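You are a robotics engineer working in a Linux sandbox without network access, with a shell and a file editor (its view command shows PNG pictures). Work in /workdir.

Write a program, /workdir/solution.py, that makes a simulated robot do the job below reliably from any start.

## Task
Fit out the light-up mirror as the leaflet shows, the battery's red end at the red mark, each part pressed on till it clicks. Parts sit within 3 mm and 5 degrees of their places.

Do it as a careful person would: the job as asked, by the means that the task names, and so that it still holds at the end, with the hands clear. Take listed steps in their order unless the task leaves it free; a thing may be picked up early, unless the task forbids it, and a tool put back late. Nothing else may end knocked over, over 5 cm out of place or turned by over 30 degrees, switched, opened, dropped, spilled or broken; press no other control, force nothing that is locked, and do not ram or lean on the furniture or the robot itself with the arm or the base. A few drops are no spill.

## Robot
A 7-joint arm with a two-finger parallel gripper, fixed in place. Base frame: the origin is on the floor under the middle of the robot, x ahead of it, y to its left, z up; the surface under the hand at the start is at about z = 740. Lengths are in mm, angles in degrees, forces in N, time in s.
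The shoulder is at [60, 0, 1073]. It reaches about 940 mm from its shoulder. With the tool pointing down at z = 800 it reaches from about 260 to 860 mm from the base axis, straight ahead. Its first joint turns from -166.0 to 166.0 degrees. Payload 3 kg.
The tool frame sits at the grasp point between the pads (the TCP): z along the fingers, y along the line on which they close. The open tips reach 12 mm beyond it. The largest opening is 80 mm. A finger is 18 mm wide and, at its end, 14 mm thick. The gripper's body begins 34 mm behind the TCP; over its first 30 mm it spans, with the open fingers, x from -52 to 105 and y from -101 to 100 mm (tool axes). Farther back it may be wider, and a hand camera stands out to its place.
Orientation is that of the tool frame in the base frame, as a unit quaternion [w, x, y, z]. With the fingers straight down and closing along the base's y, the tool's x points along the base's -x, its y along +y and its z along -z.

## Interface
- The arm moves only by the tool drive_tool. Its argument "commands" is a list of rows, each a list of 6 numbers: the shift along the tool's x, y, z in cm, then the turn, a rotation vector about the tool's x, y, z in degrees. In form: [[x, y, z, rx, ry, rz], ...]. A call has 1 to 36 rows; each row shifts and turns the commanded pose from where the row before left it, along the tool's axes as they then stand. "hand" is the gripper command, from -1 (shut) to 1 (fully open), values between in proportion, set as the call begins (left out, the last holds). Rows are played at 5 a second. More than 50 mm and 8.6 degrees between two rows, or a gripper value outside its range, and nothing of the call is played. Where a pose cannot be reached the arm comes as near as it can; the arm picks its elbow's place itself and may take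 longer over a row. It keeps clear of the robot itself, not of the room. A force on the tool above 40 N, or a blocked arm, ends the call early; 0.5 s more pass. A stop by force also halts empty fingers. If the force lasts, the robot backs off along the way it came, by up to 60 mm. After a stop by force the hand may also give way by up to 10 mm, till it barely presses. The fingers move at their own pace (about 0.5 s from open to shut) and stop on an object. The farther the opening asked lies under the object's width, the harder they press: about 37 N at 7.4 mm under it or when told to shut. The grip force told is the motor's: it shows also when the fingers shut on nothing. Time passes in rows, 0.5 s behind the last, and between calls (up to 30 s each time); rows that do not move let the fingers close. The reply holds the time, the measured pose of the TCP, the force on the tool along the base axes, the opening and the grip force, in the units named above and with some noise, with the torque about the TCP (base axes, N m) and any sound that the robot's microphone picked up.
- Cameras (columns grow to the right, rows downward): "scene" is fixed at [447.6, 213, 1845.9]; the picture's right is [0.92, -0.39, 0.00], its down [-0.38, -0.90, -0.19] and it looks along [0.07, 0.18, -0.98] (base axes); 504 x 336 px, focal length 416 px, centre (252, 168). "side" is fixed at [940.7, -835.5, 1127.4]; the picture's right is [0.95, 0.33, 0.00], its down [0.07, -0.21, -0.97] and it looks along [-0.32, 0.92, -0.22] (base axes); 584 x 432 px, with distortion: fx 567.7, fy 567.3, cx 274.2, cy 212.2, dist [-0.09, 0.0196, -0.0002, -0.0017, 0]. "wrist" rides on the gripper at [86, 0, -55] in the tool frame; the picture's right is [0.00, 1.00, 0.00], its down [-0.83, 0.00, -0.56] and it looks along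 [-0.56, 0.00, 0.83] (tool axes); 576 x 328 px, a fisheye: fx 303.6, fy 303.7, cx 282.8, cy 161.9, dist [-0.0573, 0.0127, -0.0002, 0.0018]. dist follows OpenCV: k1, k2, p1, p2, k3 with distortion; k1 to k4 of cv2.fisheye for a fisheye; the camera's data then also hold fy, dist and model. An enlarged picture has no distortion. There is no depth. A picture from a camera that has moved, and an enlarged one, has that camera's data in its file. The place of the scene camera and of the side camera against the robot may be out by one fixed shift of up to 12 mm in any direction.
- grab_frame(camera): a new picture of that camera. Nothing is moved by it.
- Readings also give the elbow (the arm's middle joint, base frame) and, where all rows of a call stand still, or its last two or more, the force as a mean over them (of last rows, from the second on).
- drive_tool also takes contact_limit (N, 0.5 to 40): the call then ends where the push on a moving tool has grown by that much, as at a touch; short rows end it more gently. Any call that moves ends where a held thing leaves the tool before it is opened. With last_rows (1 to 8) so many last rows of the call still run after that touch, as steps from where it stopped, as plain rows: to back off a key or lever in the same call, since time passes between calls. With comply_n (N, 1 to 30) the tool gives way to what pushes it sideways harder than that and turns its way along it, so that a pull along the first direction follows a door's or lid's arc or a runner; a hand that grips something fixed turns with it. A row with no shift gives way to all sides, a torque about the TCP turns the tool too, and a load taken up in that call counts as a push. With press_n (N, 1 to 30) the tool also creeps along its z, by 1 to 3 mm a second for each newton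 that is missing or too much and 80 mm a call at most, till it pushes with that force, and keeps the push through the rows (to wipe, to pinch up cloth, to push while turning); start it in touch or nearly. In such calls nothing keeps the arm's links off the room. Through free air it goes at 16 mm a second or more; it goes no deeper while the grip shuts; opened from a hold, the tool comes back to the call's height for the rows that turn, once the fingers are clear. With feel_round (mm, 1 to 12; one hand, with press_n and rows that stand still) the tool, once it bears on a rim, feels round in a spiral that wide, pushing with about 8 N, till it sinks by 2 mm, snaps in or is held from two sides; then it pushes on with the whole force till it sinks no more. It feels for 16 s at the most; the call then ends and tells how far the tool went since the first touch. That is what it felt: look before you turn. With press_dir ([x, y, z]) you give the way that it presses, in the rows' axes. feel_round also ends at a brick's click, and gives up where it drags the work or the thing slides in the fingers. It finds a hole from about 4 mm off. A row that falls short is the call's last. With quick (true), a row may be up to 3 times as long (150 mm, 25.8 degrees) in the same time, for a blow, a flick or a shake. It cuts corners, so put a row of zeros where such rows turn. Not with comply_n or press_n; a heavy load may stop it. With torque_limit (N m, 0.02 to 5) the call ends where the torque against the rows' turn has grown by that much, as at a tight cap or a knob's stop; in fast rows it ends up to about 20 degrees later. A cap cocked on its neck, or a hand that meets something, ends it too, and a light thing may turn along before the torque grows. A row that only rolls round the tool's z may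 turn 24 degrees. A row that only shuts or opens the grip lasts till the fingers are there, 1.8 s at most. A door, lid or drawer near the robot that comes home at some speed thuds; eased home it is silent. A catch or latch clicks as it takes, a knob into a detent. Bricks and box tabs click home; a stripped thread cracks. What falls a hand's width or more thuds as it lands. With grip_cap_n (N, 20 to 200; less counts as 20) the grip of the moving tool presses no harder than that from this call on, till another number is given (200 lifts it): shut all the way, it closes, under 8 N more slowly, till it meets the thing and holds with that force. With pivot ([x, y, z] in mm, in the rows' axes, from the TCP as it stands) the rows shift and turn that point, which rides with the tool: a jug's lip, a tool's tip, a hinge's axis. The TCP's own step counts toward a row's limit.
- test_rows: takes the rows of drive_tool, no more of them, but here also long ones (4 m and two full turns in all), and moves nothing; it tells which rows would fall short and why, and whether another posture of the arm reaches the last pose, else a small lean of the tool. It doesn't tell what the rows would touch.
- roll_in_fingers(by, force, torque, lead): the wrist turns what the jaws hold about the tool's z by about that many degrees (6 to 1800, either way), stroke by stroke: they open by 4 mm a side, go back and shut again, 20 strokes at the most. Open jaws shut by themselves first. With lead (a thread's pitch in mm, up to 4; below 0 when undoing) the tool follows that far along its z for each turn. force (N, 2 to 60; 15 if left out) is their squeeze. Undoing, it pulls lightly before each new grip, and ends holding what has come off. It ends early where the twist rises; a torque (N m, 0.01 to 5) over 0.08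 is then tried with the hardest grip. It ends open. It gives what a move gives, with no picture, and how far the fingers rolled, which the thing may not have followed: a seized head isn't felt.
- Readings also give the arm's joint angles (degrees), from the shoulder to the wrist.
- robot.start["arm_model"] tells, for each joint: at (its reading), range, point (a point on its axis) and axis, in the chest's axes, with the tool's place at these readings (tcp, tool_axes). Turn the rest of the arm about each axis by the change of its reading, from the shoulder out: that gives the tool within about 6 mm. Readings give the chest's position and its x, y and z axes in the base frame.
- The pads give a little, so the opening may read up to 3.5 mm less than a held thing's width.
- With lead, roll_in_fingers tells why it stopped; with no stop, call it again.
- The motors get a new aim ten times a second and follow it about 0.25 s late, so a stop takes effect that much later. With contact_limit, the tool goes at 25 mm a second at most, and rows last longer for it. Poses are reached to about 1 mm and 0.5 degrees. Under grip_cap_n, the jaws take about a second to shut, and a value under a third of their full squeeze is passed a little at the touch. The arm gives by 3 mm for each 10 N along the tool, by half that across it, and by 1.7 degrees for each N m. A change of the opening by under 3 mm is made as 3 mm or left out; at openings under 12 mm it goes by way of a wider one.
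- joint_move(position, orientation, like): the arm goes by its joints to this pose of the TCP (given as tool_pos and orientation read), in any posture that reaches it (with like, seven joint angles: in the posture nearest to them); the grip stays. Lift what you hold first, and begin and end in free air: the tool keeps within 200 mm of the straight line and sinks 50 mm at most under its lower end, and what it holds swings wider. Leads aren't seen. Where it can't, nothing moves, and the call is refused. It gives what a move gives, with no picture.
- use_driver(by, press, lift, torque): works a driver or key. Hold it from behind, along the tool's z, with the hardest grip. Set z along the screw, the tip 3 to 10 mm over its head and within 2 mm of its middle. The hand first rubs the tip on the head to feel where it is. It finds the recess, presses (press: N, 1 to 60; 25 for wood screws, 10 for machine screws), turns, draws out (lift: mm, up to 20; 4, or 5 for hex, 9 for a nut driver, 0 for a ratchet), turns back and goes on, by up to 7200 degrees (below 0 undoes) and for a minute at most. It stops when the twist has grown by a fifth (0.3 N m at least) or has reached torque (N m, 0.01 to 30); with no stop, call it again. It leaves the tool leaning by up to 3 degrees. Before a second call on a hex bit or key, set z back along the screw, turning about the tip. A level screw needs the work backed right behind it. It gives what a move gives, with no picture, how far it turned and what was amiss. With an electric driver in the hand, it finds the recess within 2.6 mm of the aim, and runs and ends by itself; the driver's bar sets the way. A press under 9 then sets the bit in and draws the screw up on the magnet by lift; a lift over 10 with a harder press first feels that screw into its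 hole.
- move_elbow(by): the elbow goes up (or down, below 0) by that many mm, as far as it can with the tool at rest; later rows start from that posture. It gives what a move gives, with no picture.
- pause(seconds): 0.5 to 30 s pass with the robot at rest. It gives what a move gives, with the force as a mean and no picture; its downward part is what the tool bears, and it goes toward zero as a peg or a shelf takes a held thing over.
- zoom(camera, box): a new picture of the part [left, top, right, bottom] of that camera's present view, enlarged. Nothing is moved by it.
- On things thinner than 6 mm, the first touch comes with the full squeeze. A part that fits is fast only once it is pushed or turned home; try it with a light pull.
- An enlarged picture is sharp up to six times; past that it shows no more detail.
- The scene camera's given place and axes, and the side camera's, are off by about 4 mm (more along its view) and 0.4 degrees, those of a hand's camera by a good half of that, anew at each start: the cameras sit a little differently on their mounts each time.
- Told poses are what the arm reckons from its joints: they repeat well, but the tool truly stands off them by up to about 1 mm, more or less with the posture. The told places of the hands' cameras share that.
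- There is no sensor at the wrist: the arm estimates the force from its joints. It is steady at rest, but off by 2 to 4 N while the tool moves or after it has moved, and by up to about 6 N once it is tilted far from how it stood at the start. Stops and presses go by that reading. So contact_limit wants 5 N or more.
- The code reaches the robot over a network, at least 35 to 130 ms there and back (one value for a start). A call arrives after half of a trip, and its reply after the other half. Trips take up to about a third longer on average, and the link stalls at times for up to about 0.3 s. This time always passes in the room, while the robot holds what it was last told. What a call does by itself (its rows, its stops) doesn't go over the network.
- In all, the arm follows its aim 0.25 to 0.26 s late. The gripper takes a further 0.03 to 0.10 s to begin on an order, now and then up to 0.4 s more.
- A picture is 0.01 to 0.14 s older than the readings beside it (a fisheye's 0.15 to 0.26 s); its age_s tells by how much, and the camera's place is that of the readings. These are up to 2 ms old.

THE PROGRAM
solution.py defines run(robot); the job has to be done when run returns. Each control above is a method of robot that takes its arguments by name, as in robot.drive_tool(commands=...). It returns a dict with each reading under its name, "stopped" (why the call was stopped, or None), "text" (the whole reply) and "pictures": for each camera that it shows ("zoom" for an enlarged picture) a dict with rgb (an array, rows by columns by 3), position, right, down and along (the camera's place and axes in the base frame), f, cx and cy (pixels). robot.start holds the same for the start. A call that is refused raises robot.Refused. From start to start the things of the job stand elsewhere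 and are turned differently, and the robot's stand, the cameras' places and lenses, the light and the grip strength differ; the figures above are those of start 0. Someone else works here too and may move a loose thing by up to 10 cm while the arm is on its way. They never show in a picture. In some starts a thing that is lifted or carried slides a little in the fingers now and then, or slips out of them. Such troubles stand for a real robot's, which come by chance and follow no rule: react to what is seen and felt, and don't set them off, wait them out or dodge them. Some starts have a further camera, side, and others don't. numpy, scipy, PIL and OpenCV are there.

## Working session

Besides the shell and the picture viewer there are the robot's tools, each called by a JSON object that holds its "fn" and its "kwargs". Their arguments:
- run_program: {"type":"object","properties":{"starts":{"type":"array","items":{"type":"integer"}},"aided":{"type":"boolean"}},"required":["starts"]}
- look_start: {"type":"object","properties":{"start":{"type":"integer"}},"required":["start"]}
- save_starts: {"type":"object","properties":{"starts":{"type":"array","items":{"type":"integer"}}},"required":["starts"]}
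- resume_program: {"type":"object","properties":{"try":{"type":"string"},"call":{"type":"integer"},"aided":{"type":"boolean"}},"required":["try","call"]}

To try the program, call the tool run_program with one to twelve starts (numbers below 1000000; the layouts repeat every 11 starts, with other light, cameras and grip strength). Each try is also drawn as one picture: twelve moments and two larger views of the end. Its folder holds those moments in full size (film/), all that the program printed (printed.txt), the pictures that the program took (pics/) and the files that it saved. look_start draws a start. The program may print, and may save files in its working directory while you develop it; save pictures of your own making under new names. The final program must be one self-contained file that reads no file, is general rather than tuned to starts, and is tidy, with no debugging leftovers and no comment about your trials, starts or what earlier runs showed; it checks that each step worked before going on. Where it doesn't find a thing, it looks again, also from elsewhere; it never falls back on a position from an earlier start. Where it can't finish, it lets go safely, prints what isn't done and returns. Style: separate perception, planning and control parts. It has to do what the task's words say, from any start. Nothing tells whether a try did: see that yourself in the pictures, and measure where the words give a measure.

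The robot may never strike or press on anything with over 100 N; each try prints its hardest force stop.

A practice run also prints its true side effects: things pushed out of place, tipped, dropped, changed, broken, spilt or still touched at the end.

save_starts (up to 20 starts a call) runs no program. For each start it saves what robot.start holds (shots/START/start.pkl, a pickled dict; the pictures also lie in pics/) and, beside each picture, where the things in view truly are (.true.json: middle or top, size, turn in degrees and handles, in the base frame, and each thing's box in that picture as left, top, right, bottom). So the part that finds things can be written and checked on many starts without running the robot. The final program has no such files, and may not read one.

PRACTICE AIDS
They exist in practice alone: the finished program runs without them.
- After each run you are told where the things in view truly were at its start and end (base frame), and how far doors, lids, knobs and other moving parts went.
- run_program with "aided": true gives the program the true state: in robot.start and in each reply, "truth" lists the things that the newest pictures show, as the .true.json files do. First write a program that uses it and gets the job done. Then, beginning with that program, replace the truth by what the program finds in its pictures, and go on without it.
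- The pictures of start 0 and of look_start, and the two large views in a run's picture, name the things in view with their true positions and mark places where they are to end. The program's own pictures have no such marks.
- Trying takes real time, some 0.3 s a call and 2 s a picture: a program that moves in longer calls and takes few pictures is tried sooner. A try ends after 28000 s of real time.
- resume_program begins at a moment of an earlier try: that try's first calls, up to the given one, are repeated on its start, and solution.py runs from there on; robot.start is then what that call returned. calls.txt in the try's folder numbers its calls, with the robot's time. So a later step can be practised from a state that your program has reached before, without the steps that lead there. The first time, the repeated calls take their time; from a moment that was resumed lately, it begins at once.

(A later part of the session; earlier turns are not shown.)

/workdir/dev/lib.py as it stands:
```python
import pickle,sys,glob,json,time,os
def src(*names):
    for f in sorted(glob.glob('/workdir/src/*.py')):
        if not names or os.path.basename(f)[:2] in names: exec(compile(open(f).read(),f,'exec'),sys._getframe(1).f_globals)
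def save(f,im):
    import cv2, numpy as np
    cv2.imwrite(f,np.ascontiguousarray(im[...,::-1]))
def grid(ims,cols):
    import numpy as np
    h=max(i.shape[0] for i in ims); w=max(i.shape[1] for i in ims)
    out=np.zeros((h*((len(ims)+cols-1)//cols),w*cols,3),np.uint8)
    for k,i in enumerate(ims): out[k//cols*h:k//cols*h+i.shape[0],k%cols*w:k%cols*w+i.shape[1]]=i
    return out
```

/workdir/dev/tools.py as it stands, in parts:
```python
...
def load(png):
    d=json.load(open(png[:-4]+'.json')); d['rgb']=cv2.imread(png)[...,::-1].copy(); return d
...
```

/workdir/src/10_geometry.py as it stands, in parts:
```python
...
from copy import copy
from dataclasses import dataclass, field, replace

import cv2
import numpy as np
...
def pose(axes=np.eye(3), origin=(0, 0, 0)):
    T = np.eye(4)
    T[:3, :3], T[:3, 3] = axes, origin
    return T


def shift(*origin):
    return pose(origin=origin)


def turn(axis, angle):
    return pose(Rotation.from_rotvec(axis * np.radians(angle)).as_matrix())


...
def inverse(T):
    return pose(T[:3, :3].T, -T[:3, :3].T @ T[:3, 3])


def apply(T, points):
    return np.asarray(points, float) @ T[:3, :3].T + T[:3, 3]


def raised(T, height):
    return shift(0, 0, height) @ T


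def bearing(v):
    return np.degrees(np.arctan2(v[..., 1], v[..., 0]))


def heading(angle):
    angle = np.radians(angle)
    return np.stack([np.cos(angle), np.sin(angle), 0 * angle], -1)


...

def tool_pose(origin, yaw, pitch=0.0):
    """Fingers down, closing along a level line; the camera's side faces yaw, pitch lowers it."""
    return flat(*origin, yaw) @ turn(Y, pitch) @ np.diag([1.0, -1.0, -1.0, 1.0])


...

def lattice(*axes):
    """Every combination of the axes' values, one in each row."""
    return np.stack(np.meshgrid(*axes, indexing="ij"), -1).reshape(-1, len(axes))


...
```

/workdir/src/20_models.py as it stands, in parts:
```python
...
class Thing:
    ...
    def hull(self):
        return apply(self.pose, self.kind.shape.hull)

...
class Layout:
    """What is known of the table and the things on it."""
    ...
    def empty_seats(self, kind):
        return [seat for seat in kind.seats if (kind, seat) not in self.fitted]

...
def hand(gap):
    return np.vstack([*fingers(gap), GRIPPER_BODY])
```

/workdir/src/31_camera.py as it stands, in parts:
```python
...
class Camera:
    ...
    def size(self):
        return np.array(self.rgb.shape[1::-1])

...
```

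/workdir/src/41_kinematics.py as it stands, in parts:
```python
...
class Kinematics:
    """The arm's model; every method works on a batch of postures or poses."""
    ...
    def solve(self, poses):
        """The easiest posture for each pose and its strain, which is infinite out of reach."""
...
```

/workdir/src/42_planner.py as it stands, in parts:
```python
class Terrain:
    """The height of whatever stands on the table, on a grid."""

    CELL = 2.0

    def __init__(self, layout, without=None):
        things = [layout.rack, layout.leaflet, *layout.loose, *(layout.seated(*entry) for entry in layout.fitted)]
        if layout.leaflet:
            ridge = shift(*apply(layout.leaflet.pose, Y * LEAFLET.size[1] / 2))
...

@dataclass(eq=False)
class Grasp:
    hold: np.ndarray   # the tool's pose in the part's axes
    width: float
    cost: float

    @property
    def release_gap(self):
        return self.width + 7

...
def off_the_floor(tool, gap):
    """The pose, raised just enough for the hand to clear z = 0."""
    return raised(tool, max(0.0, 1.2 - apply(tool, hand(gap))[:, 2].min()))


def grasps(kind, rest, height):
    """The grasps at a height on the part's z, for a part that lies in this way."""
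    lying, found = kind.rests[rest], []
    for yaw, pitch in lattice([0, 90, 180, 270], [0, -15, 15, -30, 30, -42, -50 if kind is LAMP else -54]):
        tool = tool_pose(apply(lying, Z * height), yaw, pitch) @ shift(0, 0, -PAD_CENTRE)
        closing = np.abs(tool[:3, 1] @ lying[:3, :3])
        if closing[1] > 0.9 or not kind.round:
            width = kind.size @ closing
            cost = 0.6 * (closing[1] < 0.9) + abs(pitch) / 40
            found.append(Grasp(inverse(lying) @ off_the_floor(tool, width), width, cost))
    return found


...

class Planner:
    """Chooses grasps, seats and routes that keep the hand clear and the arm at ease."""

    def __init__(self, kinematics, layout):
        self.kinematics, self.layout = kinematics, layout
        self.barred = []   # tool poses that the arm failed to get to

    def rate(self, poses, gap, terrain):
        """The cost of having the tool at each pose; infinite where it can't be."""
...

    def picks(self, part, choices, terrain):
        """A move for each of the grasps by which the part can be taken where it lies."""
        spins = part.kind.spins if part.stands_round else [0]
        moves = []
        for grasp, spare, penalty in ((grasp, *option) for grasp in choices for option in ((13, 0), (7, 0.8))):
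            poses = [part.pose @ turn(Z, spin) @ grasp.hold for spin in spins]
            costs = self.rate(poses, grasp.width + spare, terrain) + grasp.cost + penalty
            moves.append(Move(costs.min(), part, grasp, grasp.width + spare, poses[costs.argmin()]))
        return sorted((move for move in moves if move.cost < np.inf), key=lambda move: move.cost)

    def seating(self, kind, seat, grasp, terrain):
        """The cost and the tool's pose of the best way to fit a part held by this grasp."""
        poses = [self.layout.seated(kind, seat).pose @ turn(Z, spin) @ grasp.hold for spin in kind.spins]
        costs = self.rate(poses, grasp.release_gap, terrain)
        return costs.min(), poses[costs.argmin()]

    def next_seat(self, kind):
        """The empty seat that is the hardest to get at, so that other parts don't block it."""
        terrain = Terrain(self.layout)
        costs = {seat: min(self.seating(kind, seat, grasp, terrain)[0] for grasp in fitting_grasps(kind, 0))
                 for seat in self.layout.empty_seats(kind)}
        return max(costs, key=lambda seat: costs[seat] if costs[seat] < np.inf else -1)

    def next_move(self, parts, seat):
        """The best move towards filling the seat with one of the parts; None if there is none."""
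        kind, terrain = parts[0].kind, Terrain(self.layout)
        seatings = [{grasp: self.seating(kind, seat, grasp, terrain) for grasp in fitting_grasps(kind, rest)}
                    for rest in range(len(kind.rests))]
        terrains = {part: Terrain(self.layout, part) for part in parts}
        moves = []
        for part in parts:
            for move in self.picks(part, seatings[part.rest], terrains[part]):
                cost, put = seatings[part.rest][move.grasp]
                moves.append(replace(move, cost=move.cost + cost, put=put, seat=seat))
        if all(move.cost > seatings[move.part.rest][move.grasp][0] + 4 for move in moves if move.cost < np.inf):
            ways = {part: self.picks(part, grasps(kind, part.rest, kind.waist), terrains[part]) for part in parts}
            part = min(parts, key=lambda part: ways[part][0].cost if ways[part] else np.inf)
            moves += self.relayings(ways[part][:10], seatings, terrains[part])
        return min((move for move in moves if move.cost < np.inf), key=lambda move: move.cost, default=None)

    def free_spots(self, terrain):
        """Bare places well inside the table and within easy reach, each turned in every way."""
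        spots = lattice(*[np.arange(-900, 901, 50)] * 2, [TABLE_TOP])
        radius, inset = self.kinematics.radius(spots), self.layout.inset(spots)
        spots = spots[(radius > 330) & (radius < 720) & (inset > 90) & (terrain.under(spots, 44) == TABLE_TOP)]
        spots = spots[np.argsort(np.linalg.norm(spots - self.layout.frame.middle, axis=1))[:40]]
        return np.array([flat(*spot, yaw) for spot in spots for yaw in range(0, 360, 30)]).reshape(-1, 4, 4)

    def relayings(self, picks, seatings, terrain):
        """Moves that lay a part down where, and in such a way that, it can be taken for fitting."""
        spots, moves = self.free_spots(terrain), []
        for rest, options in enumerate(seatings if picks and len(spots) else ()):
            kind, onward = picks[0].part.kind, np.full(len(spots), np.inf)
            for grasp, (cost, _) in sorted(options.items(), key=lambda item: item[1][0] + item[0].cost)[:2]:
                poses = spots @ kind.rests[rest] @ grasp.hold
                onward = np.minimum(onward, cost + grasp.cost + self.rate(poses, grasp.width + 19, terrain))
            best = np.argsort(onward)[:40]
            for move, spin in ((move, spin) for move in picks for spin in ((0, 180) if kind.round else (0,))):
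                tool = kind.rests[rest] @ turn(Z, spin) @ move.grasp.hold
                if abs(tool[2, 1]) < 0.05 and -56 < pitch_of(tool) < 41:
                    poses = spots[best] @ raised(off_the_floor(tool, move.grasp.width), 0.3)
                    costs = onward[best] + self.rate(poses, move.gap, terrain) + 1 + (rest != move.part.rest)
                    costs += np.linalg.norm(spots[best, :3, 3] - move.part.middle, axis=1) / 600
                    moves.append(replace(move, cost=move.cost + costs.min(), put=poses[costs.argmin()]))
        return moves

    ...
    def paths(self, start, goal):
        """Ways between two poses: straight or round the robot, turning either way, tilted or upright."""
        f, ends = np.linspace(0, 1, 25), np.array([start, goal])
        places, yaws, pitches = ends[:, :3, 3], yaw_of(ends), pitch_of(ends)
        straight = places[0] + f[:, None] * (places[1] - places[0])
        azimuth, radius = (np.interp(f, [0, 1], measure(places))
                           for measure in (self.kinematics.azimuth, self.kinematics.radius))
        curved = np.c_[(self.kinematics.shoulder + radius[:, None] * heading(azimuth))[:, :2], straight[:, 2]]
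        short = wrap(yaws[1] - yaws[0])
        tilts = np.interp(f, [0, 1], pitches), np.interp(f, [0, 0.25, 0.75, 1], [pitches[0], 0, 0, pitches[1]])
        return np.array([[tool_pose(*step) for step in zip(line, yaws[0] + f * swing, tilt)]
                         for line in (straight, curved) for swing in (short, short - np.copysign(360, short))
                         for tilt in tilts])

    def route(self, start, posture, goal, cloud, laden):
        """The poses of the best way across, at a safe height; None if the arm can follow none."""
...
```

```bash
cd /workdir && python - <<'EOF'
def sub(f, a, b, n=1):
    s=open(f).read(); assert a in s, (f,a); open(f,'w').write(s.replace(a,b,n))
def between(f,a,b,new):
    s=open(f).read(); i=s.index(a); j=s.index(b,i); open(f,'w').write(s[:i]+new+s[j:])
g='src/10_geometry.py'
between(g,'def tool_pose','def lattice','''def tool_pose(origin, yaw, pitch=0.0, roll=0.0):
    """Fingers down; the camera's side faces yaw, pitch lowers that side, roll lowers one finger."""
    return pose(Rotation.from_euler("ZYX", [yaw, pitch, roll + 180], degrees=True).as_matrix(), origin)


def yaw_of(tool):
    return bearing(tool[..., :3, 0])


def pitch_of(tool):
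    return np.degrees(np.arctan2(-tool[..., 2, 0], np.linalg.norm(tool[..., 2, 1:3], axis=-1) * -np.sign(tool[..., 2, 2])))


def roll_of(tool):
    return np.degrees(np.arctan2(-tool[..., 2, 1], -tool[..., 2, 2]))


''')
p='src/42_planner.py'
between(p,'''@dataclass(eq=False)
class Grasp''','''@dataclass(eq=False)
class Move''','''@dataclass(eq=False)
class Grasp:
    hold: np.ndarray   # the tool's pose in the part's axes
    width: float       # the part's width once it sits squarely between the pads
    span: float        # its extent between the fingers as they come down
    cost: float


''')
between(p,'def grasps(','class Planner','''def grasps(kind, rest, height, yaws=(0, 90, 180, 270), rolls=(0,)):
    """Grasps at a height on the part's z, or end to end at its middle, for one way of lying."""
    lying, found = kind.rests[rest], []
    for yaw, pitch, roll in lattice(yaws, [0, -15, 15, -30, 30, -42, -50 if kind is LAMP else -54], rolls):
        closing = np.abs(heading(yaw + 90) @ lying[:3, :3])
        endwise = closing[2] > 0.7
        tool = tool_pose(apply(lying, kind.middle if endwise else Z * height), yaw, pitch, roll)
        tool = tool @ shift(0, 0, -PAD_CENTRE)
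        width, points = kind.size[closing.argmax()], apply(inverse(tool) @ lying, kind.shape.points[::3])
        span = max(width, 2 * np.abs(points[np.abs(points[:, 0]) < 11, 1]).max())
        cost = abs(pitch) / 40 + abs(roll) / 4 + 12 * (1 - closing.max()) + (2 if endwise else 0.6 * (closing[0] > 0.7))
        if span < 72 and not (kind.round and closing[0] > 0.7):
            found.append(Grasp(inverse(lying) @ off_the_floor(tool, span + 7), width, round(span), cost))
    return found


@cache
def fitting_grasps(kind, rest):
    """The grasps that leave the hand upright enough to press the part on."""
    return [grasp for grasp in grasps(kind, rest, kind.grip)
            if abs(grasp.hold[2, 1]) < 0.05 and -31 < pitch_of(grasp.hold) < 41]


@cache
def carrying_grasps(kind, rest, awkward):
    """Grasps for moving a part elsewhere; the awkward ones are skewed or rolled as well."""
    if awkward:
        return grasps(kind, rest, kind.waist, (0, 25, 90, 155, 180, 205, 270, 335), (0, -12, 12))
    return grasps(kind, rest, kind.waist)


''')
between(p,'    def picks(','    def seating','''    def picks(self, part, choices, terrain):
        """The moves that take the part where it lies by one of the grasps, the best first."""
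        spins, moves = part.kind.spins if part.stands_round else [0], []
        for span in {grasp.span for grasp in choices}:
            group = [grasp for grasp in choices if grasp.span == span]
            poses = np.array([[part.pose @ turn(Z, spin) @ grasp.hold for spin in spins] for grasp in group])
            for spare, penalty in ((13, 0), (6, 0.8)):
                costs = self.rate(poses.reshape(-1, 4, 4), span + spare, terrain).reshape(len(group), -1) + penalty
                moves += [Move(grasp.cost + row.min(), part, grasp, span + spare, tools[row.argmin()])
                          for grasp, row, tools in zip(group, costs, poses) if row.min() < np.inf]
        return sorted(moves, key=lambda move: move.cost)

''')
sub(p,'grasp.release_gap','grasp.width + RELEASE')
sub(p,'class Terrain:','RELEASE = 7   # how much wider than a part the fingers open to let it go\n\n\nclass Terrain:')
between(p,'    def next_move','    def free_spots','''    def next_move(self, parts, seat):
        """A move towards filling the seat, with the part nearest to the frame that is easy to take."""
        kind, terrain, moves = parts[0].kind, Terrain(self.layout), []
        seatings = [{grasp: self.seating(kind, seat, grasp, terrain) for grasp in fitting_grasps(kind, rest)}
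                    for rest in range(len(kind.rests))]
        ease = min(cost for options in seatings for cost, _ in options.values())
        for part in sorted(parts, key=lambda part: np.linalg.norm(part.middle - self.layout.frame.middle)):
            terrain, options = Terrain(self.layout, part), seatings[part.rest]
            for move in self.picks(part, options, terrain):
                cost, put = options[move.grasp]
                moves.append(replace(move, cost=move.cost + cost, put=put, seat=seat))
            for awkward in (False, True):
                if all(move.cost > ease + 4 + awkward for move in moves):
                    picks = self.picks(part, carrying_grasps(kind, part.rest, awkward), terrain)
                    moves += self.relayings(picks[:8], seatings, terrain)
            if any(move.cost < ease + 6 for move in moves):
                break
        return min((move for move in moves if move.cost < np.inf), key=lambda move: move.cost, default=None)

''')
sub(p,'abs(tool[2, 1]) < 0.05 and -56','abs(tool[2, 1]) < 0.3 and -56')
sub(p,'raised(off_the_floor(tool, move.grasp.width), 0.3)','raised(off_the_floor(tool, move.gap), 0.3)')
sub(p,'''        places, yaws, pitches = ends[:, :3, 3], yaw_of(ends), pitch_of(ends)
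''','''        places, yaws, pitches, rolls = ends[:, :3, 3], yaw_of(ends), pitch_of(ends), np.interp(f, [0, 1], roll_of(ends))
''')
sub(p,'yaws[0] + f * swing, tilt)','yaws[0] + f * swing, tilt, rolls)')
sub(g,'from dataclasses import dataclass, field, replace\n','from dataclasses import dataclass, field, replace\nfrom functools import cache\n')
EOF
cd dev && cat > t7.py <<'EOF'
from lib import *; src('10','20','31','32','33','41','42')
K={k.name:k for k in [*PARTS,FRAME,RACK,LEAFLET]}
D=pickle.load(open('found.pkl','rb'))
T=tool_pose([1,2,3],40,-33,12); assert np.allclose([yaw_of(T),pitch_of(T),roll_of(T)],[40,-33,12])
for n in sys.argv[1:] or D:
    d=D[n]; th=[Thing(K[k],T) for k,T in d['things']]
    L=Layout(d['table'],th[0],th[2],th[1],d['clutter'],[Thing(t.kind,t.pose) for t in th[3:]])
    kin=Kinematics(d['start']); P=Planner(kin,L); t0=time.time(); log=[]
    here=tool_pose([400,200,1000],180); q=kin.solve([here])[0][0]; bad=0; tr=0
    def go(goal,cloud,laden):
        global here,q,bad,tr
        t=time.time(); r=P.route(here,q,goal,cloud,laden); tr+=time.time()-t
        if r is None: bad+=1; log.append('NOROUTE')
        elif r[:,2,3].max()>max(here[2,3],900)+1: log.append('^%d'%r[:,2,3].max())
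        here=goal; q=kin.solve([here])[0][0]
    for kind in PARTS:
        tries=0; st=None
        while L.empty_seats(kind) and tries<24:
            tries+=1; seat=P.next_seat(kind); m=P.next_move(st or [p for p in L.loose if p.kind is kind],seat); st=None
            if m is None: log.append(kind.name+' NONE'); break
            go(raised(m.pick,25),hand(m.gap),False); L.loose.remove(m.part)
            go(raised(m.put,25),np.vstack([hand(m.grasp.width),apply(inverse(m.grasp.hold),kind.shape.hull[::10])]),True)
            if m.seat: L.fitted.append((kind,seat)); log.append('%s%.1f'%(kind.name[0],m.cost))
            else: L.loose.append(Thing(kind,m.put@inverse(m.grasp.hold))); st=L.loose[-1:]; log.append('(%.1f%s)'%(m.cost,' g%.1f'%m.grasp.cost if m.grasp.cost>.8 else ''))
    print(n,'%.0fs routes %.0fs'%(time.time()-t0,tr),' '.join(log),flush=True)
EOF
(OMP_NUM_THREADS=1 python t7.py 1 18 21 23 4 > /tmp/a.txt 2>&1 & OMP_NUM_THREADS=1 python t7.py 14 5 6 8 9 > /tmp/b.txt 2>&1; wait); cat /tmp/a.txt /tmp/b.txt
```

```text
1 32s routes 8s (4.7) l1.6 (5.1) l1.4 (4.0) l1.4 (3.9) l2.5 (4.7) l1.5 (3.9) l1.4 l2.1 (2.4) l1.3 (3.6) g1.8 (3.7) g2.1 (3.2) g1.7 (3.4) g2.0 (3.3) g2.0 (3.6) g2.1 (2.9) g1.9 (2.9) g1.8 b0.7 c1.7 b0.3 k0.9
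18 29s routes 8s (4.3) l1.8 (3.7) l1.5 l3.4 (4.0) l1.9 l2.5 (4.4) l1.4 (2.5) l1.4 (2.5) l1.3 (4.0) g1.8 (3.6) g1.8 g3.8 (3.8) g1.9 (3.2) g1.8 (3.6) g1.8 (3.5) g1.9 (2.9) g1.8 b0.3 c1.5 b0.7 k0.7
21 35s routes 8s (3.8) l1.5 (4.2) l1.4 (3.9) l1.4 (4.0) l1.4 (3.6) l1.4 (2.8) l1.4 (2.7) l1.4 (2.4) l1.3 (3.7) g1.8 (4.0) g1.9 (4.1) g1.8 (3.5) g1.8 g1.9 (3.2) g1.8 (2.9) g1.8 (3.1) g1.8 b1.0 c2.0 (8.8) b6.8 k2.7
23 29s routes 8s (4.5) l1.6 (5.6 g1.1) l1.4 l3.5 (4.0) l2.3 (4.5) l1.5 (3.9) l1.4 l2.3 (2.4) l1.3 (3.6) g1.8 (3.7) g2.1 (3.4) g1.8 (3.3) g2.0 (3.6) g2.0 (3.7) g2.1 (2.9) g1.9 (2.9) g1.8 b0.8 c1.7 b0.4 k0.9
4 36s routes 9s (3.3) l1.4 (3.6) l1.4 (3.1) l1.4 (2.9) l1.4 l1.3 (2.8) l1.3 (3.2) l1.3 (2.6) l1.4 (4.4) g1.9 (3.7) g1.8 (3.5) g1.8 (4.5 g1.1) g1.8 (2.9) g1.7 (3.1) g1.7 (2.9) g1.8 (5.9 g2.2) g1.7 b1.0 c2.0 b1.2 k1.3
14 31s routes 8s (3.2) l1.4 (3.1) l1.4 (3.3) l1.4 (3.1) l1.3 (3.2) l1.4 (2.8) l1.3 (5.6 g1.9) l1.3 (4.0) l1.4 (3.8) g1.7 (3.6) g1.9 g0.7 (3.3) g1.8 (3.2) g1.8 (3.1) g1.9 g2.8 (3.2) g1.9 b1.3 c2.4 b2.8 k1.3
5 31s routes 8s l3.7 (3.3) l1.5 (3.6) l1.7 (3.8) l1.8 (3.4) l1.5 l1.5 (2.6) l1.4 (2.6) l1.4 (3.6) g1.9 (3.0) g1.8 (3.2) g1.7 (4.1) g1.7 (5.8 g2.4) g1.8 (3.2) g2.0 g2.0 (3.1) g1.8 b0.1 c2.0 b0.9 k2.3
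6 31s routes 8s (3.8) l1.3 (4.7 g1.5) l1.4 (3.7) l1.4 (3.4) l1.4 l1.4 (3.3) l1.3 (2.5) l1.3 (3.5) l1.4 (4.9 g1.5) g1.8 (5.2) g1.7 (4.2) g2.0 (2.9) g1.8 (3.6) g1.8 g1.7 (3.9) g1.8 (3.0) g1.7 b0.9 c1.8 b1.5 k1.1
8 33s routes 8s (3.4) l1.4 (5.4 g2.0) l1.4 (3.4) l1.4 l2.5 (3.2) l1.4 (2.7) l1.4 (2.4) l1.4 (10.2 g5.8) l1.4 (3.2) g1.8 (5.5 g1.5) g1.8 (5.4 g2.0) g1.9 (3.5) g2.0 (3.5) g2.1 (3.3) g1.8 g2.8 (5.8 g1.1) g1.8 b0.6 c2.4 ^910 b2.2 k1.5
9 35s routes 9s (5.0) l1.4 (5.9 g1.5) l1.4 (3.3) l1.4 (5.5 g2.4) l1.4 (3.4) l1.4 (2.8) l1.3 l1.4 (2.5) l1.4 (3.5) g1.7 (3.6) g1.7 (3.4) g1.7 (5.3) g1.9 (3.8) g1.7 (2.9) g1.8 (4.0) g1.7 (3.0) g1.7 b0.7 c1.7 b2.2 k1.9
```

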